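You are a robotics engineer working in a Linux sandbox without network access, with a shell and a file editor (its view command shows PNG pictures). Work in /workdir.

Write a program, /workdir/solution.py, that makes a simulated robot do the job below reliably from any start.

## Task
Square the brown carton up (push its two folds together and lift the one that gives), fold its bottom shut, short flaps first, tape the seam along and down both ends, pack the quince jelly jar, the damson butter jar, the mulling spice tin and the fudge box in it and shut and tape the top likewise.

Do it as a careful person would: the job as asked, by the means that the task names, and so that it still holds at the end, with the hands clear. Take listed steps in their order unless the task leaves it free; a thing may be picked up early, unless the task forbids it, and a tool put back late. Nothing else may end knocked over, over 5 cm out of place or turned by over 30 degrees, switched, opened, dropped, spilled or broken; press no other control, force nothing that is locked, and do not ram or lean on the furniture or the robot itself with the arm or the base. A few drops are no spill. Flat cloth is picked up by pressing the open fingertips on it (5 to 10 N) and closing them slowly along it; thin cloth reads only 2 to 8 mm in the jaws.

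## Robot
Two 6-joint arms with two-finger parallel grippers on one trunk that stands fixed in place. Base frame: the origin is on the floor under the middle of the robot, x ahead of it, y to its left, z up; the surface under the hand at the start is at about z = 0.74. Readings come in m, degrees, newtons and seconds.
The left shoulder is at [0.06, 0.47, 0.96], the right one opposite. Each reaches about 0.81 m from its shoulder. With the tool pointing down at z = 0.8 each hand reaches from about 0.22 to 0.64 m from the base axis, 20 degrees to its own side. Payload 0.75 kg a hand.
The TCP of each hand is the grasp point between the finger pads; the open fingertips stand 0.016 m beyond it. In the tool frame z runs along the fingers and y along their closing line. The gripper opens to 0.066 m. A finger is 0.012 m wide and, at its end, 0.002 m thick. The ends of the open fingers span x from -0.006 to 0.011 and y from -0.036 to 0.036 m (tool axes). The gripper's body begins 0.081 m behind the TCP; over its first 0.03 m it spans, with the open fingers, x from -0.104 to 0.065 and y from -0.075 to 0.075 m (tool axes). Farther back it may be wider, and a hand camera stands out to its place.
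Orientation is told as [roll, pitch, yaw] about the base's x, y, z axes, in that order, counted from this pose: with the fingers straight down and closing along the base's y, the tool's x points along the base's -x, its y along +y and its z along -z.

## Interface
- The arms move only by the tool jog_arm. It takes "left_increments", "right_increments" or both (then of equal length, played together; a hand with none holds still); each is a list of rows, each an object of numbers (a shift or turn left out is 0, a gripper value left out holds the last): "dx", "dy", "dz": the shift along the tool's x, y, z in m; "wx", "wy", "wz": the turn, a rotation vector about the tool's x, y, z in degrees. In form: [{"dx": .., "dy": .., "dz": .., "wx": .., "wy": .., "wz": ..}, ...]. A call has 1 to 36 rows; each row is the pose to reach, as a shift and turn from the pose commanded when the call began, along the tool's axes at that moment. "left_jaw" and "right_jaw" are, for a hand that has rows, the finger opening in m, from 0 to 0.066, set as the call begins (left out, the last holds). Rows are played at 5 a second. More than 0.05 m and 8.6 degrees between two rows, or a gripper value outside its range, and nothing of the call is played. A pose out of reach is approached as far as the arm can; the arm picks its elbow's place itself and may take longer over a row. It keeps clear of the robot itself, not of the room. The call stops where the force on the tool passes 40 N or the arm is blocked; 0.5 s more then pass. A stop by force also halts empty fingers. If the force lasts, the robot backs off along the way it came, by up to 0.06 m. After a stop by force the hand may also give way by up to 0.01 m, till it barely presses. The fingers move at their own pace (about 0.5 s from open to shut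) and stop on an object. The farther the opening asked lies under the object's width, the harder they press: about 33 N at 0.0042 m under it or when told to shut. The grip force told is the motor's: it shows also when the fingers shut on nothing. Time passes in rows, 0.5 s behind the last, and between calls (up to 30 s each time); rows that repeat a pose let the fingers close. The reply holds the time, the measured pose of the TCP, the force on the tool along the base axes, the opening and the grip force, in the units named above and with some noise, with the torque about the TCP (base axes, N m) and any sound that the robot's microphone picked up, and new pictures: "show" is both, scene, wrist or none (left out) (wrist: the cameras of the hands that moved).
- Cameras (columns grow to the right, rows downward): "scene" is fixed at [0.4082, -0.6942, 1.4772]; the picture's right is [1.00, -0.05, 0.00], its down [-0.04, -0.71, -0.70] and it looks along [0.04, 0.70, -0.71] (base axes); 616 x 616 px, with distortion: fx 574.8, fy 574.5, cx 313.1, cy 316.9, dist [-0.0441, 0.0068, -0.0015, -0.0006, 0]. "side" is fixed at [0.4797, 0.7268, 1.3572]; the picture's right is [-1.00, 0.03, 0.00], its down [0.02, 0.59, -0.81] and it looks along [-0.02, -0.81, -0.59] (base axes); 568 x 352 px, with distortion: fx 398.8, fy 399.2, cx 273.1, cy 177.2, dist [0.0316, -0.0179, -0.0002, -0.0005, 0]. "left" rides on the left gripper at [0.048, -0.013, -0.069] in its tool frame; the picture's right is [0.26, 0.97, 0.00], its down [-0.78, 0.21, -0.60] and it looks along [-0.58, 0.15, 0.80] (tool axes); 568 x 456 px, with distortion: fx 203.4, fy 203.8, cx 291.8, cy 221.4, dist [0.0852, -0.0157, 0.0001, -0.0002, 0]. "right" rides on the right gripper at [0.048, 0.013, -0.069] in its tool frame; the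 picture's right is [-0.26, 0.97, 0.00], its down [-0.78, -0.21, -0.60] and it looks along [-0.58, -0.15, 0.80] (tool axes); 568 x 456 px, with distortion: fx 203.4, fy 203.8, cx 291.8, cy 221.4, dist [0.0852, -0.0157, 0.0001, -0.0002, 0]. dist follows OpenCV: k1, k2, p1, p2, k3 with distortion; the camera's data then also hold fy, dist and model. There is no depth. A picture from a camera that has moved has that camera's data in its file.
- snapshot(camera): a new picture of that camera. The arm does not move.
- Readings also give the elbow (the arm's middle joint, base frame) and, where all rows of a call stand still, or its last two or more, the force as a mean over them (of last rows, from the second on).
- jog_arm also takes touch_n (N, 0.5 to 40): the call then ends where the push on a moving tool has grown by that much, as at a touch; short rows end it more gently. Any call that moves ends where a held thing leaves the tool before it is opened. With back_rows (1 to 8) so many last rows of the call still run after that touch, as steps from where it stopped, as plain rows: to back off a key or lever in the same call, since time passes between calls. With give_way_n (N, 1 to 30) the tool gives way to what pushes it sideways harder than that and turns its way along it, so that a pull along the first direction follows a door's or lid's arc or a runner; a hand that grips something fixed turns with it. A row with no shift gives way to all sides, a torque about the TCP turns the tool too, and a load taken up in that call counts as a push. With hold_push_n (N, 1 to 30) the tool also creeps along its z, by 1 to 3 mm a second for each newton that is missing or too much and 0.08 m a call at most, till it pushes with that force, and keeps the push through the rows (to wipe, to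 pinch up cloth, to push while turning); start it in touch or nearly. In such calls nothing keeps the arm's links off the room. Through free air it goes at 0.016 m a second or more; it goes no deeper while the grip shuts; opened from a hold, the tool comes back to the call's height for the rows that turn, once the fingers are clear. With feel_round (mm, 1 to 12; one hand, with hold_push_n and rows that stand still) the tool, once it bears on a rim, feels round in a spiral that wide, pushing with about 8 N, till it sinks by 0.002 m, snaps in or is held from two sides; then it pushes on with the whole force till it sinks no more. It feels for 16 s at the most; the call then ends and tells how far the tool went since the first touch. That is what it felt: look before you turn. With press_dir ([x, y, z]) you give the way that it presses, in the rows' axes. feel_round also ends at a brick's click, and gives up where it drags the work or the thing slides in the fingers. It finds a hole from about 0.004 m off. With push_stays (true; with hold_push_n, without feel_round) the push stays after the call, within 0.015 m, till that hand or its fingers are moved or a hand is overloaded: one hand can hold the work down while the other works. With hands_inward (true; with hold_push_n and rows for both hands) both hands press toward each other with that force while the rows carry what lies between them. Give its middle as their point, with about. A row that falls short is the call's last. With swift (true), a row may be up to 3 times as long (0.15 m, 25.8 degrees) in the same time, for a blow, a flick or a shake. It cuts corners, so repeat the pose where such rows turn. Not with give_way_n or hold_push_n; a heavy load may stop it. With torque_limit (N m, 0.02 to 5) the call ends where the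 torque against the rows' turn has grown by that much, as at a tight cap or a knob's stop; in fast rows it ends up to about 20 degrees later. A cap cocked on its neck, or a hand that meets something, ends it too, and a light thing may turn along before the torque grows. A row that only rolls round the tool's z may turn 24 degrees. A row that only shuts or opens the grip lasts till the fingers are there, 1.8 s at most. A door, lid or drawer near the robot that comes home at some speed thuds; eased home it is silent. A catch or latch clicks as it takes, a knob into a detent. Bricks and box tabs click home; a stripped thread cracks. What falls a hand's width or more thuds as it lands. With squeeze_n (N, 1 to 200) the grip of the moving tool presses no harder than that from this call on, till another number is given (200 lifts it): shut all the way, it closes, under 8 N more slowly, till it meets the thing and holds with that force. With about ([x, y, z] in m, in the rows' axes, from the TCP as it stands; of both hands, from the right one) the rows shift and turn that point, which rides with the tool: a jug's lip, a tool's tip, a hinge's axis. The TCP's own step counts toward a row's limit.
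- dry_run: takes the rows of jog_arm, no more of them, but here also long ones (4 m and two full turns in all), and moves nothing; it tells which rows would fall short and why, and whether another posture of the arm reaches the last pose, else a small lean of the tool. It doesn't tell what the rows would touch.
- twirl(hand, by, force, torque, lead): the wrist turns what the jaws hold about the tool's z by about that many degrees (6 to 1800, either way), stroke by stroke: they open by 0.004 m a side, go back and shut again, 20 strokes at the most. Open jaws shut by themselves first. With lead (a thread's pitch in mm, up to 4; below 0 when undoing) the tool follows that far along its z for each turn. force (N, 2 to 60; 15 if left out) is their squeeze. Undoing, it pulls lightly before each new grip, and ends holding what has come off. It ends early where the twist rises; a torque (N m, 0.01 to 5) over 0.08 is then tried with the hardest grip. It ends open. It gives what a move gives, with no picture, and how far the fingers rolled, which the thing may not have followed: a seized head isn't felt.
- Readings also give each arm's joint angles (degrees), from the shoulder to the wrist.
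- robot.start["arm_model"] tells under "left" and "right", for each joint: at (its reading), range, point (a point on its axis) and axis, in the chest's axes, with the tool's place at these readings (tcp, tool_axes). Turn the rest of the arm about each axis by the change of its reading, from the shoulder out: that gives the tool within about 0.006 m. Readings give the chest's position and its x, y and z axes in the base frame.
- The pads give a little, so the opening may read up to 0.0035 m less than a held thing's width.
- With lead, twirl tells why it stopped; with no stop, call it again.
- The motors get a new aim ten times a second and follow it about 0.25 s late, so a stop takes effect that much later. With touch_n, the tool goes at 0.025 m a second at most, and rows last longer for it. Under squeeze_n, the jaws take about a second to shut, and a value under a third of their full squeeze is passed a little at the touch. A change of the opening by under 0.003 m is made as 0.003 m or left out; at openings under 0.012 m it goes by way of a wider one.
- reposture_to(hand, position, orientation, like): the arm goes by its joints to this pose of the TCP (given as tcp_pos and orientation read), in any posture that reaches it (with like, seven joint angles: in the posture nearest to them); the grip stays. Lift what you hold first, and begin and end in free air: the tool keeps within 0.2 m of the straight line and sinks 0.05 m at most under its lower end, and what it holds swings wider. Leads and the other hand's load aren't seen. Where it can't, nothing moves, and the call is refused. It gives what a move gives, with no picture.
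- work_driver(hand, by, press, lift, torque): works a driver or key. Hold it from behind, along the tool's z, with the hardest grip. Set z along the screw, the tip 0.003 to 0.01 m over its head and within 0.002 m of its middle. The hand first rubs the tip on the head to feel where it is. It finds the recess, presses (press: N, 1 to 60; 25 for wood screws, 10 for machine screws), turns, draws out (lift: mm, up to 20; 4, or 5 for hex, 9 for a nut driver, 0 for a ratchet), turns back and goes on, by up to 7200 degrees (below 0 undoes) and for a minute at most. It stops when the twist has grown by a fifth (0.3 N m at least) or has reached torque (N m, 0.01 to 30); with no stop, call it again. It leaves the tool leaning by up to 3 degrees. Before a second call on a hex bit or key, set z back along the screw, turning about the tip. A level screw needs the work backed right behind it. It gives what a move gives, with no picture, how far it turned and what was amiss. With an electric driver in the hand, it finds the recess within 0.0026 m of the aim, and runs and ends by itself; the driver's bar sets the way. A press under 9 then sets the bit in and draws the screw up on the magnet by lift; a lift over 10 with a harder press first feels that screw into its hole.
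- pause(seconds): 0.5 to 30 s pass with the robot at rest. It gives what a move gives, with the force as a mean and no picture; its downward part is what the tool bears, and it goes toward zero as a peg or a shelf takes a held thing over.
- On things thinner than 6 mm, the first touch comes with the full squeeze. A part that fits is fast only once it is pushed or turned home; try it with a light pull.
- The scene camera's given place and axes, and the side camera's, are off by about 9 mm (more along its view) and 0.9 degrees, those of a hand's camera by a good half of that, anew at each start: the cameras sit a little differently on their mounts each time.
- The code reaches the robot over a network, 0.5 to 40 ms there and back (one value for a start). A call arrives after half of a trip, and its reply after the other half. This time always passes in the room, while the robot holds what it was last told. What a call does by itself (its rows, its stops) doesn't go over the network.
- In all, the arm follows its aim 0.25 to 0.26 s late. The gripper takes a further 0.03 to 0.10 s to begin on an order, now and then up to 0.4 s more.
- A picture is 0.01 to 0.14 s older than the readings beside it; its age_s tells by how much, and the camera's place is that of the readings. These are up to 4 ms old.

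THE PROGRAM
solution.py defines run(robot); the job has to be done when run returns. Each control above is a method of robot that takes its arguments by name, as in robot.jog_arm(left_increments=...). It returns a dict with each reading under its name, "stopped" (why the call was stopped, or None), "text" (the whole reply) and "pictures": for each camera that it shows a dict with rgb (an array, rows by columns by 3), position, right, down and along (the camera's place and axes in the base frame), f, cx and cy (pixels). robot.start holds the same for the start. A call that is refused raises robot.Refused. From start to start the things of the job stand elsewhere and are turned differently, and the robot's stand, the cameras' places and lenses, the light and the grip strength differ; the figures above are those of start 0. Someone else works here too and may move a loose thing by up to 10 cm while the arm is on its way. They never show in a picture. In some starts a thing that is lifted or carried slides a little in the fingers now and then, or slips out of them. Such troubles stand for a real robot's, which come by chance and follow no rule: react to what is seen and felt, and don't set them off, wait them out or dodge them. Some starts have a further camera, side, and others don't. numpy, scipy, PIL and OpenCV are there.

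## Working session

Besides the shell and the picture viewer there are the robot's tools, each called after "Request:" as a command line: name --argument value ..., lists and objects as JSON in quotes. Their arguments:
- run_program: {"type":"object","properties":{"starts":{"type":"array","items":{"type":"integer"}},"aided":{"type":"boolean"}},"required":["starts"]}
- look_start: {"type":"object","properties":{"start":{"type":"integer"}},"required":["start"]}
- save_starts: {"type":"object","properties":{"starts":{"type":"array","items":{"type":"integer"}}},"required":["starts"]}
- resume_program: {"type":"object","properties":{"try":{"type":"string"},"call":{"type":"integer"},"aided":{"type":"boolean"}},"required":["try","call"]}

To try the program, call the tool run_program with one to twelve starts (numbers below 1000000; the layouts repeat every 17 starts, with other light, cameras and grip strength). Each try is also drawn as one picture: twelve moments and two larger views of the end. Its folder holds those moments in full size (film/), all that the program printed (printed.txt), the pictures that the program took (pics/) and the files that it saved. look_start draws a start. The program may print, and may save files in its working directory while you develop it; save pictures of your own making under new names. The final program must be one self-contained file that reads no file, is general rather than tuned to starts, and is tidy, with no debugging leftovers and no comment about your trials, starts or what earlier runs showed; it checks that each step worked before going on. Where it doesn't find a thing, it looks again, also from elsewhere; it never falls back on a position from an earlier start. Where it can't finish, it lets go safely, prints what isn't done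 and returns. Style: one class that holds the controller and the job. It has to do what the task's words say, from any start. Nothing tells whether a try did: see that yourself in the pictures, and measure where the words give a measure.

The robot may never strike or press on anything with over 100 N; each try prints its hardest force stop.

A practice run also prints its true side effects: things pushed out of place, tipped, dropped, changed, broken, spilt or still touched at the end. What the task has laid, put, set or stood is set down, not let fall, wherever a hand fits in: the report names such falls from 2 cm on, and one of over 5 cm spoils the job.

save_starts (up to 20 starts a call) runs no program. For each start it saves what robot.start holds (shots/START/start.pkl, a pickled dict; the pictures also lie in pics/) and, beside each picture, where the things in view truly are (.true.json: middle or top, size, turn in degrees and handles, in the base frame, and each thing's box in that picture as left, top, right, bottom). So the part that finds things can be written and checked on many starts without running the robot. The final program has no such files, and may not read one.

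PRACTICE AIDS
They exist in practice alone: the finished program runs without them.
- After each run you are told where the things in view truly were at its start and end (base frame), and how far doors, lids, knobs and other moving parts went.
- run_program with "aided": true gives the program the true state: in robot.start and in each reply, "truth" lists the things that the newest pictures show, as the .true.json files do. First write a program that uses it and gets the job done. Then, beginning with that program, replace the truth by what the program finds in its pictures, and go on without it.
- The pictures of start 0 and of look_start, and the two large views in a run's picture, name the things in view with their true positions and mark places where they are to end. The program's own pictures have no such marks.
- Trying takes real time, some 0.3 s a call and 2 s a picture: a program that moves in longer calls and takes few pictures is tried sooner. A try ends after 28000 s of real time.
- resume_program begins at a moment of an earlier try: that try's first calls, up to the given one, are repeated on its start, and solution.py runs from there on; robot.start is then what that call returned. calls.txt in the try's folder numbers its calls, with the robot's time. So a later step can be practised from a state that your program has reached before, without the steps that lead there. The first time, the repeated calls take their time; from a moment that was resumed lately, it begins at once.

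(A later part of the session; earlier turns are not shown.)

```bash
cd /workdir/src; cat w_dev.py; cat fake2.py
```

```text
# ======================================================================== development wrapper
import glob, os, pickle, time, traceback


def rpy_of(axes):
    return Rotation.from_matrix(axes @ TOOL_DOWN).as_euler('xyz', degrees=True)


def true_standing(T):
    c = T['brown carton']; A = (c['yaw'] + 90) % 180 - 90; P = {'front': np.array(c['centre'][:2])}
    for k in ('left', 'right', 'back'):
        for n, f in ((k + ' wall', 'centre'), (k + ' bottom flap', 'pivot'), (k + ' top flap', 'pivot')):
            if n in T: P[k] = np.array(T[n][f][:2]); break
    if 'back' in P: m = (P['front'] + P['back']) / 2
    elif 'left' in P and 'right' in P: m = (P['left'] + P['right']) / 2
    else: m = np.array(T['inside']['top'][:2])
    d = rot_z(-A)[:2, :2] @ (P['front'] - m); skew = np.degrees(np.arctan(d[0] / d[1]))
    flaps = {}
    for n, t in T.items():
        if 'flap' in n and t['pivot'][2] > c['centre'][2]:
            d = rot_z(-A)[:2, :2] @ (np.array(t['pivot'][:2]) - m)
            flaps[(FAR if d[0] > 0 else NEAR) if n.split()[0] in ('left', 'right') else (LEFT if d[1] > 0 else RIGHT)] = t['now']
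    return m, A, skew, flaps


def true_opening(T):
    return T['left wall']['now'] if 'left wall' in T else T['right wall']['now'] if 'right wall' in T else 180 - T['back wall']['now'] if 'back wall' in T else np.nan


def true_roller(T, centre, turn, rim):
    t = T.get('red tape gun')
    if not t or 'handles' not in t: return None
    M = rot_z(turn); d = M.T @ (vec(*t['handles'][0]) - vec(*t['centre'])); c = M.T @ (vec(*t['centre']) - vec(*centre, rim))
    lam = np.degrees(np.arctan2(-d[0], d[2]) - np.arctan2(.0165, .093)); side = t['tilt'] - 90
    z = -.1415 * cos(lam) - .05 * sin(lam)
    return c + vec(.1415 * sin(lam) - .05 * cos(lam), -z * sin(side), z * cos(side)), lam, side


TRUE_NAME = {'fudge box': 'fudge box', 'spice tin': 'mulling spice tin', 'quince jar': 'quince jelly jar', 'damson jar': 'damson butter jar'}


class Logged(CartonPacker):
    KEEP = ('robot', 'out', 'log', 'reading', 'began', 'looks', 'T')

    def __init__(self, robot):
        self.n = 0; self.out = open('out.txt', 'w'); self.log = []; self.looks = []; self.began = time.time(); self.T = {}; self.first = 0
        self.note_truth(robot.start)
        super().__init__(robot)
        if robot.start['time'] > 0:
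            key = self.key(robot.start)
            best = (1e9,)
            for f in sorted(glob.glob('/workdir/runs/*/states.pkl'))[::-1]:
                for k, v in pickle.load(open(f, 'rb')).items():
                    d = np.abs(np.subtract(k, key)); d = max(d[0] * 0.002, d[1:].max())
                    if d < best[0]: best = (d, f, v)
            if best[0] > 0.006: raise SystemExit('no state for ' + str(key))
            self.__dict__.update(best[2]); self.say('resumed', best[:2], self.first)

    @staticmethod
    def key(r): return (round(r['time'], 1), *r['left_tcp_pos'], *r['right_tcp_pos'])

    def say(self, *a): print(*a, file=self.out, flush=True)

    def note_truth(self, reply):
        if 'truth' in reply: self.T = {t['name'].replace('brown carton ', ''): t for t in reply['truth']}

    def truth_text(self):
        T, o = self.T, ''
        if 'brown carton' in T:
            c = T['brown carton']
            if 60 < c['tilt'] < 120:
                try:
                    m, A, sk, fl = true_standing(T)
                    o += f"S({m[0]*1000:.0f},{m[1]*1000:.0f},{c['centre'][2]*1000:.0f}) A{A:.0f} t{c['tilt']} sk{sk:.0f} " + ' '.join('FLNR'[k] + f'{v:.0f}' for k, v in sorted(fl.items()))
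                except Exception: o += 'S?'
            else: o += f"C({c['centre'][0]*1000:.0f},{c['centre'][1]*1000:.0f},{c['centre'][2]*1000:.0f}) y{c['yaw']:.0f} t{c['tilt']} th{true_opening(T):.0f}"
        return o

    def call(self, control, **arguments):
        reply = super().call(control, **arguments); self.n += 1; self.note_truth(reply)
        self.log.append(dict(n=self.n, control=control, L={k: v for k, v in reply.items() if k != 'pictures'}))
        if control == 'jog_arm': self.pending = [h for h in HANDS if h + '_increments' in arguments]
        return reply

    def move(self, *a, **k):
        import sys
        f = sys._getframe(1)
        while f.f_code.co_name in ('move', 'grip', 'feel', 'take', 'release', 'after_stop', 'carry', 'drag'): f = f.f_back
        n = len(self.sounds)
        try: super().move(*a, **k)
        finally:
            L = self.reading; s = f"[{self.n}] {f.f_code.co_name}:{f.f_lineno} t={L['time']} {self.truth_text()}"
            for h in HANDS:
                if k.get(h) is not None: s += f" |{h[0]} e={np.round(self.lag(h)*1000).astype(int)} F={np.round(L[h+'_wrist_force']).astype(int)} w={L[h+'_grip_width']*1000:.0f}"
            if self.sounds[n:]: s += ' HEARD ' + ','.join(self.sounds[n:])
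            if L.get('stopped'): s += ' STOP ' + L['stopped'][:90]
            self.say(s + self.extra())
            self.log[-1]['goal'] = dict(self.goal); self.log[-1]['at'] = (f.f_code.co_name, f.f_lineno)

    def extra(self):
        s = ''
        if self.gun_lifted and self.T.get('red tape gun', {}).get('tilt', 0) > 65:
            r = true_roller(self.T, self.centre, self.turn, self.rim)
            if r: s += f" roller{np.round(r[0]*1000).astype(int)}/{np.round((self.roller()-r[0])*1000).astype(int)} l{r[1]:.0f} s{r[2]}"
        elif self.T.get('red tape gun', {}).get('tilt', 0) > 1: t = self.T['red tape gun']; s += f" G{t['centre']} y{t['yaw']} t{t['tilt']}"
        for k, n in TRUE_NAME.items():
            t = self.T.get(n)
            if t and (t['foot_top_z'][0] > .7495 or t['tilt'] > 1): s += f" {k[:3]}{np.round(np.array(t['centre'])*1000).astype(int)}t{t['tilt']}"
        return s

    def work(self):
        S = {}; steps = self.steps()
        try:
            for i in range(self.first, min(len(steps), LAST + 1)):
                self.first = i
                if self.n:
                    S[self.key(self.reading)] = pickle.loads(pickle.dumps({k: v for k, v in self.__dict__.items() if k not in self.KEEP}))
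                    pickle.dump(S, open('states.pkl', 'wb'))
                self.say(f'=== {i} {steps[i][0]} call={self.n} t={self.reading["time"]} W={time.time()-self.began:.0f}')
                steps[i][1]()
            self.say('=== END', self.reading['time'])
        except Exception:
            self.say('=== FAILED', traceback.format_exc()[-900:])
            if 'Fake' in str(self.robot): raise
            for c in self.robot.start['pictures']: self.call('snapshot', camera=c)
        finally:
            pickle.dump(self.log, open('log.pkl', 'wb')); pickle.dump(self.looks, open('looks.pkl', 'wb'))


class Watched(Logged):
    """Logs what the eyes find beside the truth, and keeps the looks."""

    def note_truth(self, reply):
        super().note_truth(reply)

    def shoot(self, *names):
        import sys
        f = sys._getframe(1)
        while f.f_code.co_name.split('_')[0] in ('see', 'find', 'look', '<lambda>'): f = f.f_back
        T, pics, views = {}, {}, []
        for c in names:
            if c not in self.cameras: continue
            p = self.call('snapshot', camera=c)['pictures'][c]; T.update(self.T); views.append(self.view_of(c, p))
            pics[c] = {k: v for k, v in p.items() if k != 'rgb'}; pics[c]['sum'] = int(p['rgb'].sum())
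        self.T = T
        self.looks.append(dict(tag=sys._getframe(1).f_code.co_name, at=(f.f_code.co_name, f.f_lineno), step=self.first, n=self.n, T=T, pics=pics, L={k: v for k, v in self.reading.items() if k not in ('pictures', 'truth')},
                               me=pickle.dumps({k: v for k, v in self.__dict__.items() if k not in self.KEEP})))
        return views

    def see_carton(self, *a, **k):
        t = time.process_time(); ok = super().see_carton(*a, **k); i = lambda v: np.round(v).astype(int)
        self.looks[-1].setdefault('calls', []).append((a[:3], {x: y for x, y in k.items() if x != 'views'})); self.looks[-1]['after'] = self.state.copy()
        s = f"   see#{len(self.looks)-1} {'' if ok else 'LOST '}ag{i(self.agreement)} {time.process_time()-t:.1f}s {i(self.centre*1000)} A{self.turn:.0f} sk{self.skew:.0f}" + (f" fl{i(self.flaps)}" if self.rim else '')
        try:
            c = self.T['brown carton']
            if self.rim is None: e = np.r_[(self.centre - c['centre'][:2]) * 1000, self.turn - c['yaw'] - 90, self.skew + 90 - true_opening(self.T)]; fe = ''
            else:
                m, A, sk, fl = true_standing(self.T); e = np.r_[(self.centre - m) * 1000, self.turn - A, self.skew - sk]; fe = i([self.flaps[k] - fl.get(k, self.flaps[k]) for k in range(4)])
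            s += f" ERR{i(e)}{fe}" + (' BAD' if np.abs(e[:2]).max() > 9 or abs(e[2]) > 3 else '') + self.inside_text()
        except Exception: pass
        self.say(s); return ok

    def inside_text(self):
        s = ''
        for k, n in TRUE_NAME.items():
            t = self.T.get(n)
            if t and self.first > 8:
                d = rot_z(-self.turn) @ (vec(*t['centre']) - vec(*self.centre, FLOOR))
                if abs(d[0]) < .12 and abs(d[1]) < .08 and (k == list(GOODS)[min(self.first - 9, 3)] or t['tilt'] or self.first == 13): s += f" {k[:3]}{np.round(d*1000).astype(int)}t{t['tilt']}"
        return s

    def thing_text(self, name, place, yaw):
        t = self.T.get(TRUE_NAME.get(name, 'red tape gun'))
        return f" {name[:3]}{np.round(place[:2]*1000).astype(int)}" + (f"ERR{np.round((place[:2]-t['centre'][:2])*1000).astype(int)}" + (f"{(yaw-t['yaw']+90)%180-90:.0f}" if name in YAWS else '') if t else '')

    def match_goods(self, *a):
        r = super().match_goods(*a)
        if self.first == 0: self.say(f'   goods#{len(self.looks)-1}', *[self.thing_text(n, p, y) + f' {s:.2f}' for n, (s, p, y) in r.items()])
        return r

    def refine(self, views, name, *a):
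        r = super().refine(views, name, *a); self.say(f'   refine#{len(self.looks)-1}', self.thing_text(name, *r[1:]), f'{r[0]:.2f}'); return r

    def see_gun_in_hand(self):
        try: super().see_gun_in_hand()
        finally: self.say(f'   seat#{len(self.looks)-1}', np.round((self.gun_seat - GUN_SEAT) * vec(1e3, 1e3, 1e3, 1, 1, 1)), self.extra())

    def retry(self, action, recover, tries=3):
        def noted():
            import sys
            self.say('   RETRY', sys.exc_info()[1]); recover()
        return super().retry(action, noted, tries)


LAST = 99


def run(robot):
    Watched(robot).work()
"offline reach and clearance check of solution.py with an ideal robot"
import sys,os,json,pickle,importlib.util,numpy as np
sys.path.insert(0,'/workdir/dev'); import geo
from scipy.spatial import cKDTree
sp=importlib.util.spec_from_file_location('sol','/workdir/solution.py'); S=importlib.util.module_from_spec(sp); sp.loader.exec_module(S)
from scipy.spatial.transform import Rotation as Rot
np.set_printoptions(precision=3,suppress=True,linewidth=200)
GUN={0:(.543,-.572,-13),1:(.472,-.578,21),4:(.427,-.459,17)}
try: GUN.update({int(k):v for k,v in json.load(open('/workdir/src/guns.json')).items()})
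except FileNotFoundError: pass
class Fake:
    def __init__(s,k):
        s.start=pickle.load(open(f'/workdir/shots/{k}/start.pkl','rb'))
    def snapshot(s,camera): return {'pictures':{camera:{}}}
class Job(getattr(S,"Exp",S.Watched)):
    def setup(s,k):
        s.k=k; s.warn={}; T={}
        for c in ('scene','side','left','right'):
            try:
                for t in json.load(open(f'/workdir/shots/{k}/pics/000_{c}.true.json'))['things']: T[t['name']]=t
            except FileNotFoundError: pass
        s.T0=T; s.w={h:.066 for h in S.HANDS}; s.t=0; s.cx=T['brown carton']['centre'][0]; s.opened=False
    def flag(s,what,v):
        f=sys._getframe(1)
        while f.f_code.co_name in ('move','carry','drag','grip','feel','commands','flag','plan','<dictcomp>'): f=f.f_back
        key=(s.first,f.f_code.co_name,f.f_lineno,what); s.warn[key]=min(s.warn.get(key,1e9),round(v))
    def pose(s,h):
        if not hasattr(s,'goal'): return s.read_pose(h)
        return (s.goal[h][0]+[0,.012,0],s.goal[h][1]) if h=='right' and s.first==1 and s.goal[h][0][2]>.8 else s.goal[h]
    def lag(s,h): return np.array([0,0,-.01*(s.first in (5,16) and (S.rot_z(-s.turn)@(s.goal[h][0]-s.at(0,0,0)))[0]<-.16)])
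    def read_joints(s,h): return s.joints[h] if hasattr(s,'joints') else super().read_joints(h)
    def width(s,h): return {2:.003,3:.003,8:.003,14:.003,4:.022,15:.022}.get(s.first,.052)
    def feel(s,steps,tries):
        n=1
        s.move(**{h:(s.goal[h][0]+(2 if s.first==1 else 4)*d,s.goal[h][1]) for h,d in steps.items()}); s.t+=2.5; return True
    def squeeze(s,lag): s.t+=3; return -.01
    def call(s,control,**a):
        s.n+=1; s.log.append({})
        if control=='jog_arm':
            for h in S.HANDS:
                if h+'_jaw' in a: s.w[h]=a[h+'_jaw']
                if h+'_increments' in a:
                    r=np.array([[0]*6]+[list(x.values()) for x in a[h+'_increments']]); n=len(r)-1
                    assert np.linalg.norm(np.diff(r[:,:3],axis=0),axis=1).max()<.05,'row too long '+str(np.linalg.norm(np.diff(r[:,:3],axis=0),axis=1))+str(s.joints[h])
                    R=Rot.from_rotvec(r[:,3:],degrees=True); assert np.degrees((R[:-1].inv()*R[1:]).magnitude()).max()<8.6,'row turns too far'
            s.t+=n*.2+.55
        if control=='reposture_to': s.t+=2.5
        s.reading['time']=round(s.t,1); return {}
    def reach(s,h,pose,near):
        q=S.inverse(h,pose,near)
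        if q is None:
            import lib0
            raise RuntimeError(f'{h} {pose[0]} z{pose[1][:,2]} q={lib0.ik(h,pose[0]-.016*pose[1][:,2],pose[1],near)}')
        return q
    def commands(s,h,path):
        r=super().commands(h,path); Q=np.array([s.joints[h]]+[c[1] for c in r]); s.cur=getattr(s,'cur',{}); s.cur[h]=path
        if s.first:
            m=np.abs(np.diff(Q,axis=0)).max()
            if m>19: s.flag(h+' fast joint',-m)
        m=np.minimum(Q-S.JOINT_RANGE[:,0],S.JOINT_RANGE[:,1]-Q)
        if m.min()<0: s.flag(h+f' limit q{m.min(0).argmin()+1}',m.min())
        if Q[:,2].min()<24: s.flag(h+' stretched',Q[:,2].min())
        if np.abs(Q[:,4]).min()<12: s.flag(h+' wrist straight',np.abs(Q[:,4]).min())
        G=geo.hand(s.w[h])-[0,0,.016]; body=G[G[:,2]<-.05]
        for p,R in path:
            P=p+body@R.T
            d=P[:,2].min()-.74
            if d<.015: s.flag(h+' table',d*1000)
            d=np.hypot(np.maximum(P[:,0]-.18,0),np.maximum(P[:,2]-.833,0)).min()
            if d<.02: s.flag(h+' platform',d*1000)
            m=(np.abs(P[:,1]-s.T0['brown carton']['centre'][1]-.05)<.28)&(P[:,2]<1.05)
            d=((s.cx+.17-P[m,0])*.906+(P[m,2]-.74)*.42).min() if m.any() else 1
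            if d<.02: s.flag(h+' leaflet',d*1000)
            P=p+G@R.T
            if s.gun is not None and s.first not in (4,5,6,15,16,17):
                U=(P-s.gun[0])@S.rot_z(s.gun[1])
                d=min(np.linalg.norm(np.maximum(np.abs(U-c)-e,0),axis=1).min() for c,e in (([-.085,-.0165,-.004],[.07,.012,.018]),([.11,-.03,0],[.043,.032,.027])));d=min(d,np.hypot(np.maximum(np.linalg.norm(U[:,:2]-[.0345,.009],axis=1)-.053,0),np.maximum(U[:,2]-.029,0)).min())
                if d<.015: s.flag(h+' gun',d*1000)
            for n,(c,y) in s.goods.items():
                if s.first>=9 and n==list(S.GOODS)[s.first-9 if s.first<13 else 0]: continue
                d=np.hypot(np.maximum(np.linalg.norm(P[:,:2]-c,axis=1)-(.036 if n[0]=='f' else .027),0),np.maximum(P[:,2]-.748-S.GOODS[n][1],0)).min()
                if d<.012: s.flag(h+' '+n,d*1000)
        return r
    def move(s,*a,**k):
        s.cur={}; old=dict(s.goal); S.CartonPacker.move(s,*a,**k)
        n=max(len(v) for v in s.cur.values()); P={h:s.cur.get(h,[old[h]]*n) for h in S.HANDS}
        for i in range(n):
            C=[P[h][i][0]+(geo.hand(s.w[h])-[0,0,.016])@P[h][i][1].T for h in S.HANDS]
            d=cKDTree(C[0]).query(C[1])[0].min()
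            if d<.03: s.flag('hands',d*1000)
    def view_of(s,name,p): return {'name':name}
    def calibrate_mount(s,v): pass
    def see_carton(s,*a,**k):
        if s.first==0: s.centre,s.turn=np.array(s.T0['brown carton']['centre'][:2]),0
        if s.first==1 and 'square_up' in [sys._getframe(i).f_code.co_name for i in (4,)]: s.skew=-25
        if s.first==13 and s.turn<-20 and 'A' in os.environ: s.centre,s.turn=s.top_place[0]+[.02,-.01],float(os.environ['A'])
        if s.first==2 and s.skew==5: s.skew=2
        return True
    def see_goods(s,v): s.goods={k:(np.array(s.T0[n]['centre'][:2]),s.T0[n]['yaw']) for k,n in S.TRUE_NAME.items()}; return True
    def see_good(s,n): return True
    def see_gun(s,*a):
        c=s.T0['brown carton']['centre']; g=GUN.get(s.k,(c[0]+.06,max(c[1]-.43,-.62),5)); s.gun=(np.array([g[0],g[1],.769]),g[2]); return True
    def see_gun_in_hand(s): pass
    def retry(s,a,r,tries=3): return a()
    def roller(s): return np.zeros(3)
    def check_shut(s):
        super().check_shut()
        if s.first==5: s.centre=s.at(float(os.environ.get('DA',.035)),0,0)[:2]
    def shoot(s,*a): return []
os.makedirs('/tmp/fk',exist_ok=True); os.chdir('/tmp/fk'); W={}
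for k in map(int,sys.argv[1:] or range(17)):
    j=Job(Fake(k)); j.setup(k)
    try: j.work(); print(k,'ok',round(j.t),end='; ')
    except Exception as e:
        import traceback; tb=[f for f in traceback.extract_tb(e.__traceback__) if f.name not in ('move','commands','reach','work','swinging_path','<module>','call')]
        print(k,'FAIL step',j.first,str(e)[:120],[(f.name,f.lineno) for f in tb][-3:]); break
    for key,v in j.warn.items(): W.setdefault(key,[]).append((k,v))
print()
for key in sorted(W):
    if key[0]<int(os.environ.get('FROM',0)): continue
    v=W[key]; print(*key,':',' '.join(f'{a}:{b}' for a,b in v) if len(v)<6 else f'{len(v)} layouts, worst {min(v,key=lambda x:x[1])}')
```

```bash
cd /workdir/src; cat a_eyes.py; cd /workdir/dev; cat lg.sh dfl.py nw2.py wall.py
```

```text
def carton_plates(shear, upper, lower):
    """Corners (12, 4, 3) of the walls and flaps in the carton's a, b, h; `upper` and `lower` are flap angles."""
    slant, up = HALF_WIDE * vec(sin(shear), cos(shear), 0), vec(0, 0, 1)
    corners = [vec(HALF_LONG * a, 0, 0) + b * slant for a, b in ((1, -1), (1, 1), (-1, 1), (-1, -1), (1, -1))]
    plates = []
    for side, (first, last) in enumerate(zip(corners, corners[1:])):
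        along = (last - first) / np.linalg.norm(last - first)
        inward = vec(-along[1], along[0], 0)
        drop, inset, length = (0.004, 0.006, 0.078) if side in (FAR, NEAR) else (0.0, 0.003, FLAP)
        for hinge, reach, inset in ((drop, (2 * drop - WALL) * up, 0),
                                    (drop, length * (sin(upper[side]) * inward + cos(upper[side]) * up), inset),
                                    (WALL - drop, length * (sin(lower[side]) * inward - cos(lower[side]) * up), inset)):
            p, q = first + inset * along - hinge * up, last - inset * along - hinge * up
            plates.append([p, q, q + reach, p + reach])
    return np.array(plates)


def unit(vectors):
    return vectors / np.maximum(np.linalg.norm(vectors, axis=-1, keepdims=True), 1e-9)


def project(view, camera, points):
    """Pixels and depths of points for a camera given as (place, axes)."""
    local = (points - camera[0]) @ camera[1]
    return local[..., :2] / np.maximum(local[..., 2:], 0.01) * view['focal'] + view['middle'], local[..., 2]


def hidden(points, eye, plates):
    """Which points lie behind one of the plates."""
    first, second = plates[:, 1] - plates[:, 0], plates[:, 3] - plates[:, 0]
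    normal = unit(np.cross(first, second))
    rays = points - eye
    slope = rays @ normal.T
    part = np.sum((plates[:, 0] - eye) * normal, axis=1) / np.where(np.abs(slope) < 1e-9, 1e-9, slope)
    hit = eye + part[..., None] * rays[:, None] - plates[:, 0]
    inside = np.ones(part.shape, bool)
    for edge in (first, second):
        inside &= np.abs(np.sum(hit * edge, axis=2) / np.sum(edge ** 2, axis=1) - 0.5) < 0.5
    return np.any(inside & (part > 0) & ((1 - part) * np.abs(slope) > 0.0019), axis=1)


def warmth(rgb):
    """Hue (0 is red, 1 yellow) and saturation of warm colours."""
    red, green, blue = np.moveaxis(rgb, -1, 0)
    return (green - blue + 2) / np.maximum(red - blue + 4, 1), (red - blue) / (red + 8)


def prepare(picture):
    """A picture without distortion, with maps of brightness, hue, saturation, card colour and what is not robot."""
    focal, middle = vec(picture['f'], picture.get('fy', picture['f'])), vec(picture['cx'], picture['cy'])
    lens = np.array([[focal[0], 0, middle[0]], [0, focal[1], middle[1]], [0, 0, 1]])
    rgb = cv2.undistort(np.ascontiguousarray(picture['rgb']), lens, np.array(picture.get('dist', np.zeros(5)), float))
    rgb = cv2.GaussianBlur(rgb.astype(np.float32), (0, 0), 0.7)
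    soft = cv2.GaussianBlur(rgb, (0, 0), 1.0)
    red, (hue, saturation) = soft[..., 0], warmth(soft)
    wood = (np.abs(hue - 0.55) < 0.25) & (saturation > 0.15) & (red > 90)
    card = (np.abs(hue - 0.57) < 0.22) & (saturation > 0.27) & (red > 24)
    robot = ((red < 100) & (saturation < 0.3)) | (red < 24)
    robot = cv2.dilate(cv2.morphologyEx(robot.astype(np.uint8), cv2.MORPH_OPEN, np.ones((7, 7))), np.ones((7, 7)))
    shades = np.log(rgb + 14) @ np.float32([[0.33, 1, 1], [0.34, -2, 0], [0.33, 1, -1]])
    left, _, right = np.linalg.svd(np.array([picture['right'], picture['down'], picture['along']], float).T)
    return {'rgb': rgb, 'focal': focal, 'middle': middle, 'camera': (np.array(picture['position'], float), left @ right),
            'maps': np.dstack([shades, card, 1 - robot]).astype(np.float32),
            'wood': (np.median(hue[wood]), np.median(saturation[wood])) if wood.any() else (0.57, 0.4)}


def outline_places():
    """Short pieces of a plate's outline, the hinge first: start, end and a point inside, in parts of its sides."""
    ring = np.array([[0, 0], [1, 0], [1, 1], [0, 1], [0, 0]], float)
    return np.array([[p + (q - p) * (k + part) / count + depth * vec(p[1] - q[1], q[0] - p[0])
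                      for part, depth in ((0.1, 0), (0.9, 0), (0.5, 0.05))]
                     for p, q, count in zip(ring, ring[1:], (7, 3, 7, 3)) for k in range(count)])


OUTLINE = outline_places()


def edge_pieces(plates, eye=None):
    """The outlines' pieces in space, on the faces that are turned to the eye."""
    spans, corner = plates[:, [1, 3]] - plates[:, :1], plates[:, 0]
    if eye is not None:
        normal = unit(np.cross(spans[:, 0], spans[:, 1]))
        corner = corner + 0.0017 * normal * np.tanh(8 * np.sum(normal * unit(eye - plates.mean(axis=1)), axis=1))[:, None]
    return (corner[:, None, None] + OUTLINE @ spans[:, None]).reshape(-1, 3, 3)


def pieces_in_view(view, camera, pieces, plates, margin):
    """The pieces' pixels and depths, and which of them the camera can see past the plates."""
    pixels, depth = project(view, camera, pieces)
    size = vec(*view['rgb'].shape[1::-1])
    seen = ((depth.min(axis=1) > 0.04) & np.all(np.abs(pixels[:, 2] - size / 2) < size / 2 + margin, axis=1)
            & (np.linalg.norm(pixels[:, 0] - pixels[:, 1], axis=1) > 3))
    seen[seen] = ~hidden(pieces[seen, :2].mean(axis=1), camera[0], plates)
    return pixels, depth[:, 2], seen


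def edge_odds(view, pixels, reach):
    """For each piece and each shift across it, in pixels: how much more likely a card edge is there than by chance."""
    along = pixels[:, 1] - pixels[:, 0]
    across = unit(along[:, ::-1] * vec(-1, 1))
    across *= np.where(np.sum(across * (pixels[:, 2] - pixels[:, 0]), axis=1) < 0, -1, 1)[:, None]
    grid = (pixels[:, None, None, 0] + np.linspace(0, 1, 7)[:, None, None] * along[:, None, None]
            + np.arange(-reach, reach + 1)[:, None] * across[:, None, None]).astype(np.float32)
    flat = grid.reshape(len(grid), -1, 2)
    samples = np.dstack([cv2.remap(view['maps'][..., part], flat, None, cv2.INTER_LINEAR) for part in (slice(3), slice(3, 5))])
    profile = samples.reshape(*grid.shape[:3], 5).mean(axis=1)
    shades, card, known = profile[..., :3], profile[..., 3], np.clip(4 * profile[..., 4] - 3, 0, 1)
    energy = (gaussian_filter1d(shades, 1.0, axis=1, order=1) ** 2 + 1.7 * gaussian_filter1d(shades, 1.0, axis=1, order=2) ** 2)
    noise = np.median(energy, axis=1, keepdims=True) + vec(0.003, 0.002, 0.003) ** 2
    strength = np.sum(energy / noise, axis=2)
    edge = strength ** 1.5 / (strength ** 1.5 + 25 ** 1.5) * (strength / maximum_filter1d(strength + 1e-6, 7, axis=1)) ** 2
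    card = maximum_filter1d(card, 5, axis=1, origin=-2)
    edge *= card * known
    clutter = gaussian_filter1d(edge, 15, axis=1) + 0.04
    return across, known * (0.2 + 0.2 * card + 0.65 * edge / clutter) + 1 - known


def pick(table, shifts):
    middle = table.shape[1] // 2
    return table[np.arange(len(table)), np.clip(np.rint(shifts).astype(int) + middle, 0, 2 * middle)]


def best_shift(gain, odds, rng, draws=2500):
    """Searches for the standard normal z under which the pieces, shifted by gain @ z, lie best on edges."""
    _, sizes, ways = np.linalg.svd(gain, full_matrices=False)
    sizes, ways = sizes[:14] / np.sqrt(len(gain)), ways[:14]
    gain, trials = gain @ ways.T, rng.normal(size=(3 * draws, len(ways)))
    trials[0] = 0
    for blur in np.geomspace(np.clip(sizes[0] / 3.5, 1.6, 7), 1.6, 5):
        table = np.log(gaussian_filter1d(odds, blur, axis=1)).astype(np.float32)
        scores = 0.5 * np.sqrt(blur / 1.6) * pick(table, trials @ gain.T).sum(axis=1) - 0.5 * np.sum(trials ** 2, axis=1)
        order = np.argsort(-scores)[:40]
        best = trials[order]
        trials = best[rng.integers(len(best), size=draws)]
        trials += rng.normal(size=trials.shape) * np.minimum(0.5, 0.6 * blur / (sizes + 1e-9)) * rng.random((draws, 1))
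        trials[:len(best)] = best
    return best[0] @ ways


def nearest_edges(odds, shifts, blur):
    """Where the edges nearest to the shifted pieces lie, and how sure each is."""
    offsets = np.arange(odds.shape[1]) - odds.shape[1] // 2
    kernel = np.exp(-0.5 * ((offsets - shifts[:, None]) / blur) ** 2) / (2.5 * blur)
    weights = kernel * np.maximum(odds - 1, 0)
    mass = weights.sum(axis=1) + 1e-9
    return weights @ offsets / mass, mass / (mass + 0.7)


def find_corner(bright, pixels):
    """The pixel near pixels[0] where a dark wedge, with sides toward the other two pixels, ends; and its contrast."""
    grid = np.mgrid[-14:15, -14:15].T
    near = np.linalg.norm(grid, axis=2) < 14.5
    inside = np.all(grid @ np.linalg.inv(pixels[1:] - pixels[0]) >= 0, axis=2)
    rim = near & ~inside & (cv2.dilate(np.uint8(inside), np.ones((11, 11))) > 0)
    score = cv2.filter2D(np.clip(bright, 50, 130), -1, rim / rim.sum() - (inside & near) / (inside & near).sum())
    column, row = pixels[0].astype(int) - 40
    _, contrast, _, place = cv2.minMaxLoc(score[row:row + 81, column:column + 81])
    return vec(column, row) + place, contrast


def first_doubt():
    """The covariance of the state before anything is seen; the joints' errors partly cancel at the fingers."""
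    ties = np.eye(6)
    for first, second, tie in ((0, 3, -0.8), (1, 2, -0.55), (2, 4, -0.45)):
        ties[first, second] = ties[second, first] = tie
    joints = vec(1.1, 0.55, 0.65, 3.0, 1.5, 2.0)
    doubt = np.zeros((STATE_SIZE, STATE_SIZE))
    for name in CAMERAS:
        hand = name in HANDS
        doubt[MOUNT[name], MOUNT[name]] = np.diag(np.repeat((0.0045, 0.4) if hand else (0.007, 0.6), 3) ** 2)
        doubt[JOINTS[name], JOINTS[name]] = hand * ties * np.outer(joints, joints)
    return doubt


def plan_view(view, camera, middle, reach, cell):
    """The picture as seen from straight above, for things at the height of `middle`; rows run along y."""
    steps = np.arange(-round(reach / cell), round(reach / cell) + 1) * cell
    pixels, depth = project(view, camera, middle + np.dstack([*np.meshgrid(steps, steps), np.zeros((len(steps),) * 2)]))
    pixels = np.where(depth[..., None] > 0.03, pixels, -9).astype(np.float32)
    return cv2.remap(view['rgb'], pixels, None, cv2.INTER_LINEAR), cv2.remap(view['maps'][..., 4], pixels, None, cv2.INTER_LINEAR)


def above(value, least, span):
    return np.clip((value - least) / span, 0, 1)


def tints(rgb, wood):
    """How much each pixel is of each of the things' colours, from 0 to 1, given the table's hue and saturation."""
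    (red, green, blue), (hue, saturation) = np.moveaxis(rgb, -1, 0), warmth(rgb)
    yellower, deeper, glare = hue - wood[0], saturation - wood[1], above(rgb.min(axis=-1), 205, 25)
    return {'red': above(0.38, hue, 0.12) * above(saturation, 0.15, 0.15) * above(red, 25, 20),
            'gold': np.maximum(above(yellower + 0.6 * deeper, 0.05, 0.08) * above(yellower, -0.01, 0.04) * above(1.25, hue, 0.2)
                               * above(saturation, 0.1, 0.12), 0.7 * glare),
            'steel': np.maximum(above(-deeper, 0.05, 0.08) * above(red - green, -6, 10) * above(red, 50, 30), glare),
            'blue': above(blue - red, 15, 25) * above(blue - green, 5, 20),
            'white': above(rgb.min(axis=-1) / (rgb.max(axis=-1) + 8), 0.65, 0.15) * above(red, 90, 50), None: 0 * red}


def edge_field(image, floor):
    """The edges' directions as doubled angles, of length 1 where they are much stronger than the floor."""
    down, right = (np.atleast_3d(slope) for slope in np.gradient(image, axis=(0, 1)))
    power = np.sum(right ** 2 + down ** 2, axis=2, keepdims=True) + floor ** 2
    return np.dstack([np.sum(right ** 2 - down ** 2, axis=2), np.sum(2 * right * down, axis=2)]) / power


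def disc(radius, u=0.0, v=0.0):
    return np.array([(u + radius * cos(angle), v + radius * sin(angle)) for angle in range(0, 360, 10)])


def oblong(first, last, half_width, v=0.0):
    return np.array([(first, v - half_width), (last, v - half_width), (last, v + half_width), (first, v + half_width)])


def template(outline, size, cell):
    """Weights for the colour inside an outline against that round it, and for edges along it."""
    mask = cv2.fillPoly(np.zeros((2 * size + 1,) * 2, np.uint8), [np.int32(16 * (outline / cell + size))], 255, cv2.LINE_AA, 4) / 255
    rim = cv2.dilate(mask, np.ones((2 * round(0.006 / cell) + 1,) * 2)) - mask
    edges = edge_field(cv2.GaussianBlur(mask, (0, 0), 0.8), 0.3)
    return np.dstack([mask / mask.sum() - 0.7 * rim / rim.sum(), 1.5 * edges / np.linalg.norm(edges, axis=2).sum()]).astype(np.float32)


# The things from above: height, outline and colour of their tops
SHAPES = {'fudge box': [(BOARD + 0.036, oblong(-0.0255, 0.0255, 0.0385), 'blue'),
                        (BOARD + 0.036, oblong(-0.021, 0.021, 0.0155), 'white')],
          'spice tin': [(BOARD + 0.05, disc(0.0255), 'steel')],
          'quince jar': [(BOARD + 0.072, disc(0.0222), 'gold')],
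          'damson jar': [(BOARD + 0.072, disc(0.0222), 'red')],
          'tape gun': [(TABLE + 0.056, disc(0.036, 0.0345, 0.009), 'red'), (TABLE + 0.054, disc(0.053, 0.0345, 0.009), None),
                       (TABLE + 0.043, oblong(-0.142, -0.018, 0.011, -0.0165), 'red')]}

YAWS = {'fudge box': np.arange(0, 180, 12.0), 'tape gun': np.arange(-66, 67, 6.0)}

# The gun's red parts as the hand's own camera sees them: the hub's face and the head end of the handle
GUN_RED_PARTS = [np.c_[disc(0.036, 0.0345, 0.009), np.full(36, 0.027)],
                 np.array([(u, -0.0165 + side * (0.011 - bevel), w) for u, bevel in ((-0.085, 0), (-0.021, 0), (-0.018, 0.003))
                           for side in (-1, 1) for w in (0.014 - bevel, -0.02)])]
#!/bin/bash
# lg.sh run-glob step [pattern]: the log from that step on
for d in /workdir/runs/$1; do echo "# $(basename $d)"; awk -v a=${2%-*} -v b=${2#*-} '/^=== [0-9]/{on=($2>=a && $2<=b)} on' $d/out.txt | grep -E "${3:-.}" | grep -v -E '^ +(\^|~|self\.|File|try|steps|paths|return|raise)' | sed -E 's/ S\(/(/; s/fold_//; s/_flaps//; s/ t=[0-9.]+//; s/\[ +/[/g; s/  +/ /g; s/-0 /0 /g' | cut -c1-${W:-190}; done
"true gun pose in the read tool frame, relative to the nominal seat"
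import re,sys,glob,pickle,numpy as np
sys.path.insert(0,'/workdir'); import solution as S
from scipy.optimize import least_squares
def true_gun(t,guess):
    d=np.subtract(t['handles'][0],t['centre'])
    def res(r):
        G=guess@S.from_rotvec(r)
        return np.r_[(G@[-.093,-.0165,0]-d)*1000/.5,(np.degrees(np.arccos(G[2,2]))-t['tilt'])/.3,((np.degrees(np.arctan2(G[1,0],G[0,0]))-t['yaw']+180)%360-180)*np.hypot(G[0,0],G[1,0])/.4,r/15]
    return guess@S.from_rotvec(least_squares(res,np.zeros(3)).x)
def rows(d,st):
    L=pickle.load(open(d+'/log.pkl','rb')); txt=open(d+'/out.txt').read(); K=pickle.load(open(d+'/looks.pkl','rb'))
    m=re.search(rf'=== {st} .* call=(\d+)',txt)
    if not m: return
    n0=int(m.group(1)); m2=re.search(rf'=== {int(st)+1} .* call=(\d+)',txt); n1=int(m2.group(1)) if m2 else 9999
    j=S.CartonPacker.__new__(S.CartonPacker); j.__dict__.update(pickle.loads([k for k in K if k['n']<=n0][-1]['me'])); C=None
    for l in L[:n1]:
        T={t['name'].replace('brown carton ',''):t for t in l['L'].get('truth',[])}
        try: C=S.true_standing(T)[:2]; rim=T['brown carton']['centre'][2]+(.05 if int(st)==5 else .053)
        except Exception: pass
        if l['n']<n0 or l['control']!='jog_arm' or 'handles' not in T.get('red tape gun',{}): continue
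        j.reading=l['L']; p,A=j.pose('right'); mid,seat=S.gun_in_hand(S.GUN_SEAT); t=T['red tape gun']
        G=true_gun(t,A@seat); r=S.to_rotvec(A.T@G@seat.T@np.eye(3))
        M=S.rot_z(C[1]); roller=(t['centre']+G@S.GUN_ROLLER-np.r_[C[0],rim])@M; g=M.T@G
        grip=A.T@(t['centre']+G@(S.GUN_GRIP-S.GUN_SEAT[:3])-p)+[0,0,.016]
        h=l['L'].get('heard') or []; h=h.split(',') if isinstance(h,str) else h
        gl=l.get('goal'); cmd=S.to_rotvec(gl['right'][1].T@A) if gl else np.zeros(3)
        yield dict(n=l['n'],at=l.get('at'),r=r,grip=grip,roller=roller,lam=np.degrees(np.arctan2(g[0,0],-g[2,0])),skew=np.degrees(np.arcsin(g[0,2])),side=np.degrees(np.arcsin(g[2,2])),h=''.join(x.strip()[0].upper() for x in h),
                   cmd=cmd,lag=(p-gl['right'][0])@M if gl else np.zeros(3),w=l['L']['right_grip_width'],C=C,tq=A.T@l['L']['right_ft_torque'])
if __name__=='__main__':
  i=lambda v,k=1:','.join(f'{x*k:.0f}' for x in v)
  for d in sorted(glob.glob('/workdir/runs/'+sys.argv[1])):
    for st in sys.argv[2].split(','):
        print('#',d[-9:],st); last=None
        for k,x in enumerate(rows(d,st)):
            if not int(sys.argv[3])<=k<int(sys.argv[4]): continue
            if last is not None and np.abs(x['roller']-last).max()<.004 and not x['h']: continue
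            last=x['roller']
            print(f"{k:2} {i(x['roller'],1e3):>13} l{x['lam']:.0f} sk{x['skew']:.0f} sd{x['side']:.0f} | defl {i(x['r']):>9} g {i(x['grip'],1e3):>9} | rotlag {i(x['cmd']):>8} lag {i(x['lag'],1e3):>9} w{x['w']*1e3:.1f} tq {i(x['tq'],100)} {x['h']}")
import sys,glob,numpy as np
from dfl import rows
lo,hi=float(sys.argv[3]),float(sys.argv[4]); N=int(sys.argv[5]); out=[]
for d in sorted(glob.glob('/workdir/runs/'+sys.argv[1])):
  for st in sys.argv[2].split(','):
    o=[]
    for x in rows(d,st):
        r=x['roller']*1e3
        if lo<r[0]<hi and r[2]<4 and len(o)<N: o.append(f"{r[0]:.0f},{r[1]:.0f},{r[2]:.0f} l{x['lam']:.0f} k{x['skew']:.0f} ({abs(x['lag'][0])*1e3:.0f}){x['h']}")
    if o: out.append(('GOOD ' if any('R' in s for s in o) else 'bad  ')+d[-3:]+' '+st.rjust(2)+' '+' | '.join(o[int(sys.argv[6]):]))
print('\n'.join(sorted(out)))
"wall.py runs key cam : rectified end walls (a=+-0.1135), b -90..90, h +20..-110"
import sys,pickle,glob,numpy as np,cv2
from ov import pics_of
from PIL import Image
sys.path.insert(0,'/workdir'); import solution as S
tiles=[]
for run in sys.argv[1].split(','):
 for d in sorted(glob.glob('/workdir/runs/'+run)):
  L=pickle.load(open(d+'/looks.pkl','rb'))
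  for key in sys.argv[2].split(','):
    st,k=key.split(':'); c=[l for l in L if l['step']==int(st) and (k.lstrip('-').isdigit() or l['at'][0]==k)]
    if not c: continue
    for l in ([c[int(k)]] if k.lstrip('-').isdigit() else c):
      P=pics_of(d,l); j=S.CartonPacker.__new__(S.CartonPacker); j.__dict__.update(pickle.loads(l['me'])); j.reading=l['L']
      if 'after' in l: j.state=l['after']; j.centre,j.turn=j.state[:2],j.state[2]
      for c in sys.argv[3].split(','):
        if c not in P: continue
        v=j.view_of(c,{**l['pics'][c],'rgb':np.array(Image.open(P[c]).convert('RGB'))}); cam=j.camera(v)
        loc=(cam[0]-j.at(0,0,0))@S.rot_z(j.turn); s=np.sign(loc[0])
        if abs(loc[0])<.17: continue
        b,h=np.meshgrid(np.arange(-90,90,.6),np.arange(20,-110,-.6)); pts=j.at(0,0,0)+np.stack([0*b+s*113.5,s*b,h],-1)/1000@S.rot_z(j.turn).T
        u=np.float32(S.project(v,cam,pts)[0]); o=cv2.remap(np.array(Image.open(P[c]).convert('RGB')),u[...,0],u[...,1],cv2.INTER_CUBIC); o=np.uint8(255*(o/255.)**.6)
        for hh in (0,25,50,75): cv2.line(o,(0,int((20+hh)/.6)),(14,int((20+hh)/.6)),(0,0,255),2)
        cv2.putText(o,f"{d.split('/')[-1]} {key} {c} {'far' if s>0 else 'near'}",(3,14),0,.42,(0,0,255),1); tiles.append(o)
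n=min(5,len(tiles))
while len(tiles)%n: tiles.append(np.zeros_like(tiles[0]))
Image.fromarray(np.vstack([np.hstack(tiles[i:i+n]) for i in range(0,len(tiles),n)])).save('/tmp/m.png')
```

```bash
cd /workdir/dev; python3 dfl.py "061_start6" 5 0 70 | cut -c1-170; ls /workdir/runs | tail -30
```

```text
# 61_start6 5
 0      145,1,43 l14 sk1 sd0 | defl    0,0,-1 g  -0,-1,-5 | rotlag    0,0,0 lag    0,1,-3 w21.8 tq 17,-16,11 
 1     144,2,-72 l12 sk2 sd-0 | defl   -0,0,-1 g  -0,-1,-5 | rotlag -0,-0,-0 lag   -0,2,-1 w21.8 tq -35,15,2 
 2     130,1,-65 l16 sk-0 sd-1 | defl   3,-0,-1 g  -0,-1,-4 | rotlag  2,-0,-2 lag   14,-5,6 w22.3 tq 49,-26,-43 
 3    128,-6,-47 l17 sk-0 sd-0 | defl    3,0,-2 g  -0,-0,-4 | rotlag   2,0,-2 lag   12,-7,1 w22.3 tq 92,-31,-43 
 4    128,-6,-24 l18 sk1 sd-0 | defl    3,0,-2 g   0,-1,-5 | rotlag   2,0,-2 lag    9,-6,3 w22.3 tq 50,-1,-50 R
 5      127,-5,1 l18 sk2 sd0 | defl    2,0,-3 g   0,-0,-4 | rotlag   2,0,-2 lag    8,-6,4 w22.3 tq 69,-21,-41 R
 6       62,1,16 l13 sk2 sd-1 | defl    1,1,-1 g  -0,-0,-4 | rotlag  2,-2,-2 lag   0,-3,19 w21.8 tq -21,20,-12 RR
10      -7,-5,15 l13 sk1 sd-0 | defl    0,3,-1 g  -1,-1,-4 | rotlag  2,-2,-2 lag   2,-2,22 w21.8 tq -17,27,-13 R
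11     -87,-5,15 l14 sk1 sd-0 | defl   -0,4,-2 g  -1,-1,-4 | rotlag  1,-3,-1 lag   3,-1,22 w21.8 tq -1,42,-14 RR
12     -99,-4,15 l16 sk1 sd-0 | defl    0,4,-2 g  -2,-1,-3 | rotlag  1,-3,-1 lag   3,-2,21 w21.8 tq 2,38,-20 
13    -107,-5,15 l16 sk1 sd-0 | defl    0,4,-1 g  -2,-1,-3 | rotlag  1,-3,-1 lag   3,-2,21 w21.8 tq 24,-35,-21 
14    -123,-10,7 l15 sk1 sd1 | defl   -0,4,-2 g  -2,-1,-3 | rotlag   1,-2,0 lag   1,-4,14 w21.8 tq -10,-39,17 
15   -126,-10,-5 l29 sk-2 sd2 | defl     0,4,1 g  -2,-2,-3 | rotlag   -0,0,1 lag   -2,1,-1 w21.8 tq -45,-29,43 
17  -126,-11,-16 l58 sk-5 sd-1 | defl    -3,6,6 g  -0,-3,-1 | rotlag  -0,-1,2 lag   -7,1,-1 w23.2 tq -97,-23,76 R
18  -129,-18,-25 l53 sk-12 sd-4 | defl  -2,11,13 g  -2,-3,-1 | rotlag  -1,-2,3 lag   -11,2,3 w24.4 tq -79,18,95 R
19  -127,-24,-41 l54 sk-14 sd-4 | defl  -0,13,13 g  -2,-3,-1 | rotlag  -1,-1,2 lag   -10,2,0 w24.5 tq -50,37,89 
20  -129,-25,-56 l54 sk-15 sd-4 | defl  -0,13,14 g  -2,-2,-1 | rotlag  -1,-1,2 lag   -10,2,1 w24.6 tq -46,41,86 
21  -129,-25,-70 l54 sk-15 sd-4 | defl  -0,13,14 g  -2,-3,-1 | rotlag  -0,-1,2 lag   -10,2,1 w24.6 tq -46,41,87 
22  -129,-25,-85 l54 sk-15 sd-4 | defl  -1,14,14 g  -3,-2,-1 | rotlag  -0,-1,2 lag   -10,2,2 w24.6 tq -54,34,90 
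23  -160,-31,-72 l58 sk-14 sd-3 | defl   0,13,12 g  -1,-3,-0 | rotlag   0,-0,0 lag     1,1,0 w23.9 tq -35,-29,36 
24  -192,-31,-53 l57 sk-15 sd-3 | defl   0,13,13 g  -2,-3,-1 | rotlag   0,-0,0 lag    0,1,-0 w23.9 tq -29,-34,30 
25    -192,-31,0 l58 sk-14 sd-3 | defl   0,13,12 g  -1,-3,-1 | rotlag   0,-0,0 lag    -1,1,2 w23.8 tq -27,-39,31 
26   -191,-29,62 l37 sk-12 sd2 | defl   0,12,10 g  -0,-3,-1 | rotlag  1,-1,-0 lag    1,-1,2 w23.4 tq 8,15,23 S
27   -32,-170,76 l11 sk-2 sd-1 | defl    -1,1,4 g   2,-2,-3 | rotlag   -0,0,0 lag   -1,2,-2 w22.3 tq 17,-14,12 
31    -170,-1,62 l31 sk-2 sd-1 | defl    -1,1,3 g   2,-3,-3 | rotlag    0,0,0 lag   1,-1,-3 w22.3 tq -37,-24,22 
32     -129,3,-5 l72 sk-0 sd-2 | defl    -1,0,4 g   2,-2,-1 | rotlag  0,-0,-0 lag    -0,0,0 w22.3 tq -61,-15,28 
33   -125,-0,-10 l69 sk-4 sd-5 | defl    -1,5,7 g   1,-3,-1 | rotlag   0,-2,2 lag   -11,2,4 w22.7 tq -35,25,62 R
34   -126,-6,-29 l68 sk-6 sd-4 | defl    -1,6,7 g   0,-2,-1 | rotlag  -0,-1,1 lag   -10,1,2 w22.8 tq -36,31,65 R
35   -126,-6,-44 l68 sk-6 sd-5 | defl    -0,6,8 g   1,-3,-1 | rotlag  -0,-1,1 lag    -9,1,2 w23.0 tq -33,31,62 R
36   -126,-5,-60 l68 sk-6 sd-5 | defl    -1,6,8 g   0,-2,-1 | rotlag   0,-1,1 lag    -9,2,1 w23.0 tq -30,35,59 
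37   -126,-5,-74 l68 sk-6 sd-5 | defl    -0,6,8 g  -0,-2,-1 | rotlag   0,-1,1 lag    -9,2,2 w23.0 tq -26,30,58 
38  -153,-12,-69 l69 sk-7 sd-4 | defl    -1,7,8 g  -0,-2,-1 | rotlag    0,0,0 lag     0,0,0 w23.0 tq -40,-32,33 
39  -183,-12,-49 l69 sk-7 sd-4 | defl    -1,7,8 g  -0,-2,-1 | rotlag   0,-0,0 lag    -0,0,0 w23.0 tq -35,-32,31 
40    -183,-12,3 l69 sk-7 sd-4 | defl    -1,7,8 g   1,-2,-1 | rotlag   0,-0,1 lag    -1,1,3 w23.0 tq -33,-38,35 
41   -189,-11,62 l39 sk-9 sd-1 | defl    -0,7,9 g   1,-3,-1 | rotlag  1,-1,-0 lag   -1,-0,3 w23.0 tq 7,18,22 S
42  -134,-10,-10 l70 sk-6 sd-4 | defl    -0,5,7 g   1,-2,-1 | rotlag    0,0,0 lag    1,-0,2 w22.5 tq -52,-10,31 
43   -127,-6,-16 l67 sk-13 sd-7 | defl    1,9,10 g   1,-2,-1 | rotlag  -0,-1,2 lag   -10,2,4 w23.1 tq -43,44,68 R
44   -128,-8,-33 l67 sk-14 sd-7 | defl   1,10,11 g   1,-1,-2 | rotlag  -0,-2,1 lag    -9,3,3 w23.2 tq -51,34,72 
45   -128,-8,-48 l67 sk-14 sd-7 | defl   1,10,11 g   0,-2,-2 | rotlag  -0,-1,1 lag    -9,2,2 w23.2 tq -61,31,69 R
46   -128,-8,-63 l67 sk-14 sd-7 | defl   1,10,11 g   1,-2,-2 | rotlag  -0,-2,1 lag   -10,3,2 w23.2 tq -56,29,66 
47   -128,-8,-79 l67 sk-14 sd-7 | defl   1,10,11 g   0,-2,-2 | rotlag  -0,-2,1 lag    -9,2,1 w23.2 tq -63,28,74 
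48  -169,-13,-70 l69 sk-15 sd-6 | defl   1,10,11 g   0,-2,-1 | rotlag   1,-0,0 lag     0,0,0 w23.1 tq -37,-32,36 
49  -199,-11,-53 l68 sk-15 sd-6 | defl   1,10,11 g   1,-2,-1 | rotlag   0,-0,0 lag   0,-0,-1 w23.1 tq -29,-33,41 
50    -199,-10,1 l68 sk-15 sd-7 | defl   2,11,11 g   1,-3,-1 | rotlag   1,-0,0 lag    0,-0,2 w23.1 tq -33,-36,35 
51   -204,-12,62 l38 sk-17 sd0 | defl   2,10,10 g   1,-3,-2 | rotlag   1,-0,0 lag   -0,-1,1 w23.0 tq 11,15,22 S
52  -155,-13,-11 l60 sk-15 sd-4 | defl   2,10,10 g   1,-2,-1 | rotlag   0,-0,0 lag     1,1,1 w22.8 tq -54,-16,29 
53  -128,-15,-10 l60 sk-15 sd-4 | defl   2,10,10 g   1,-2,-1 | rotlag   0,-0,0 lag    -2,1,2 w22.8 tq -13,32,36 
54  -128,-15,-27 l60 sk-15 sd-4 | defl   2,10,10 g   1,-2,-1 | rotlag   0,-0,0 lag    -2,1,0 w22.8 tq -9,34,36 
55  -128,-13,-41 l60 sk-15 sd-4 | defl   2,10,10 g   1,-2,-2 | rotlag   0,-0,1 lag    -2,2,1 w22.8 tq -8,32,37 
56  -128,-13,-56 l60 sk-15 sd-4 | defl   1,10,10 g   0,-2,-2 | rotlag   0,-0,1 lag    -2,1,1 w22.8 tq -4,33,40 
57  -128,-13,-71 l60 sk-15 sd-4 | defl   1,10,10 g   0,-2,-1 | rotlag   0,-0,1 lag    -2,1,1 w22.8 tq -9,32,45 
58  -171,-13,-67 l60 sk-15 sd-4 | defl   2,10,10 g   0,-2,-2 | rotlag   0,-0,0 lag    0,0,-0 w22.8 tq -37,-32,31 
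59  -199,-10,-46 l60 sk-15 sd-4 | defl   2,10,10 g   1,-2,-1 | rotlag   0,-0,0 lag    1,0,-0 w22.8 tq -31,-37,33 
60     -201,-9,6 l60 sk-15 sd-4 | defl   2,10,10 g   0,-2,-2 | rotlag   0,-0,0 lag    -1,1,3 w22.8 tq -30,-38,32 
61   -203,-11,63 l38 sk-17 sd-0 | defl   2,11,10 g   1,-3,-2 | rotlag   1,-1,0 lag    0,-1,2 w22.8 tq 9,16,23 
62  -156,-13,-12 l60 sk-16 sd-4 | defl   2,10,10 g   1,-2,-2 | rotlag   0,-0,0 lag     0,1,1 w22.8 tq -48,-17,29 
63  -129,-13,-19 l56 sk-16 sd-5 | defl   1,11,11 g   1,-2,-2 | rotlag  -0,-1,2 lag   -10,2,3 w23.2 tq -53,44,90 R
64  -129,-17,-36 l56 sk-18 sd-5 | defl   2,13,12 g   0,-2,-2 | rotlag  -0,-1,2 lag    -9,2,0 w23.2 tq -52,48,93 
65  -130,-19,-51 l56 sk-19 sd-5 | defl   2,14,13 g   0,-2,-1 | rotlag  -0,-1,2 lag    -9,2,1 w23.4 tq -34,41,78 
66  -129,-19,-65 l56 sk-19 sd-5 | defl   2,14,13 g  -0,-2,-2 | rotlag  -0,-1,2 lag    -9,2,1 w23.4 tq -40,49,81 
67  -129,-19,-80 l56 sk-19 sd-5 | defl   2,14,13 g   0,-2,-2 | rotlag  -0,-1,2 lag    -8,2,1 w23.4 tq -37,48,80 
68  -175,-20,-68 l59 sk-19 sd-4 | defl   2,13,12 g   0,-2,-2 | rotlag    1,0,0 lag     1,0,1 w23.0 tq -36,-36,30 
69  -204,-18,-48 l59 sk-19 sd-4 | defl   2,13,12 g   0,-3,-2 | rotlag    0,0,0 lag    1,2,-0 w23.0 tq -28,-37,32 
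058_start16
058_start3
058_start4
058_start5
058_start8
058_start9
059_start0
059_start1
059_start11
059_start15
059_start3
059_start5
060_start102
060_start103
060_start104
060_start105
060_start106
060_start107
060_start109
060_start111
060_start113
060_start115
060_start117
060_start118
061_start10
061_start12
061_start14
061_start3
061_start6
061_start8
```

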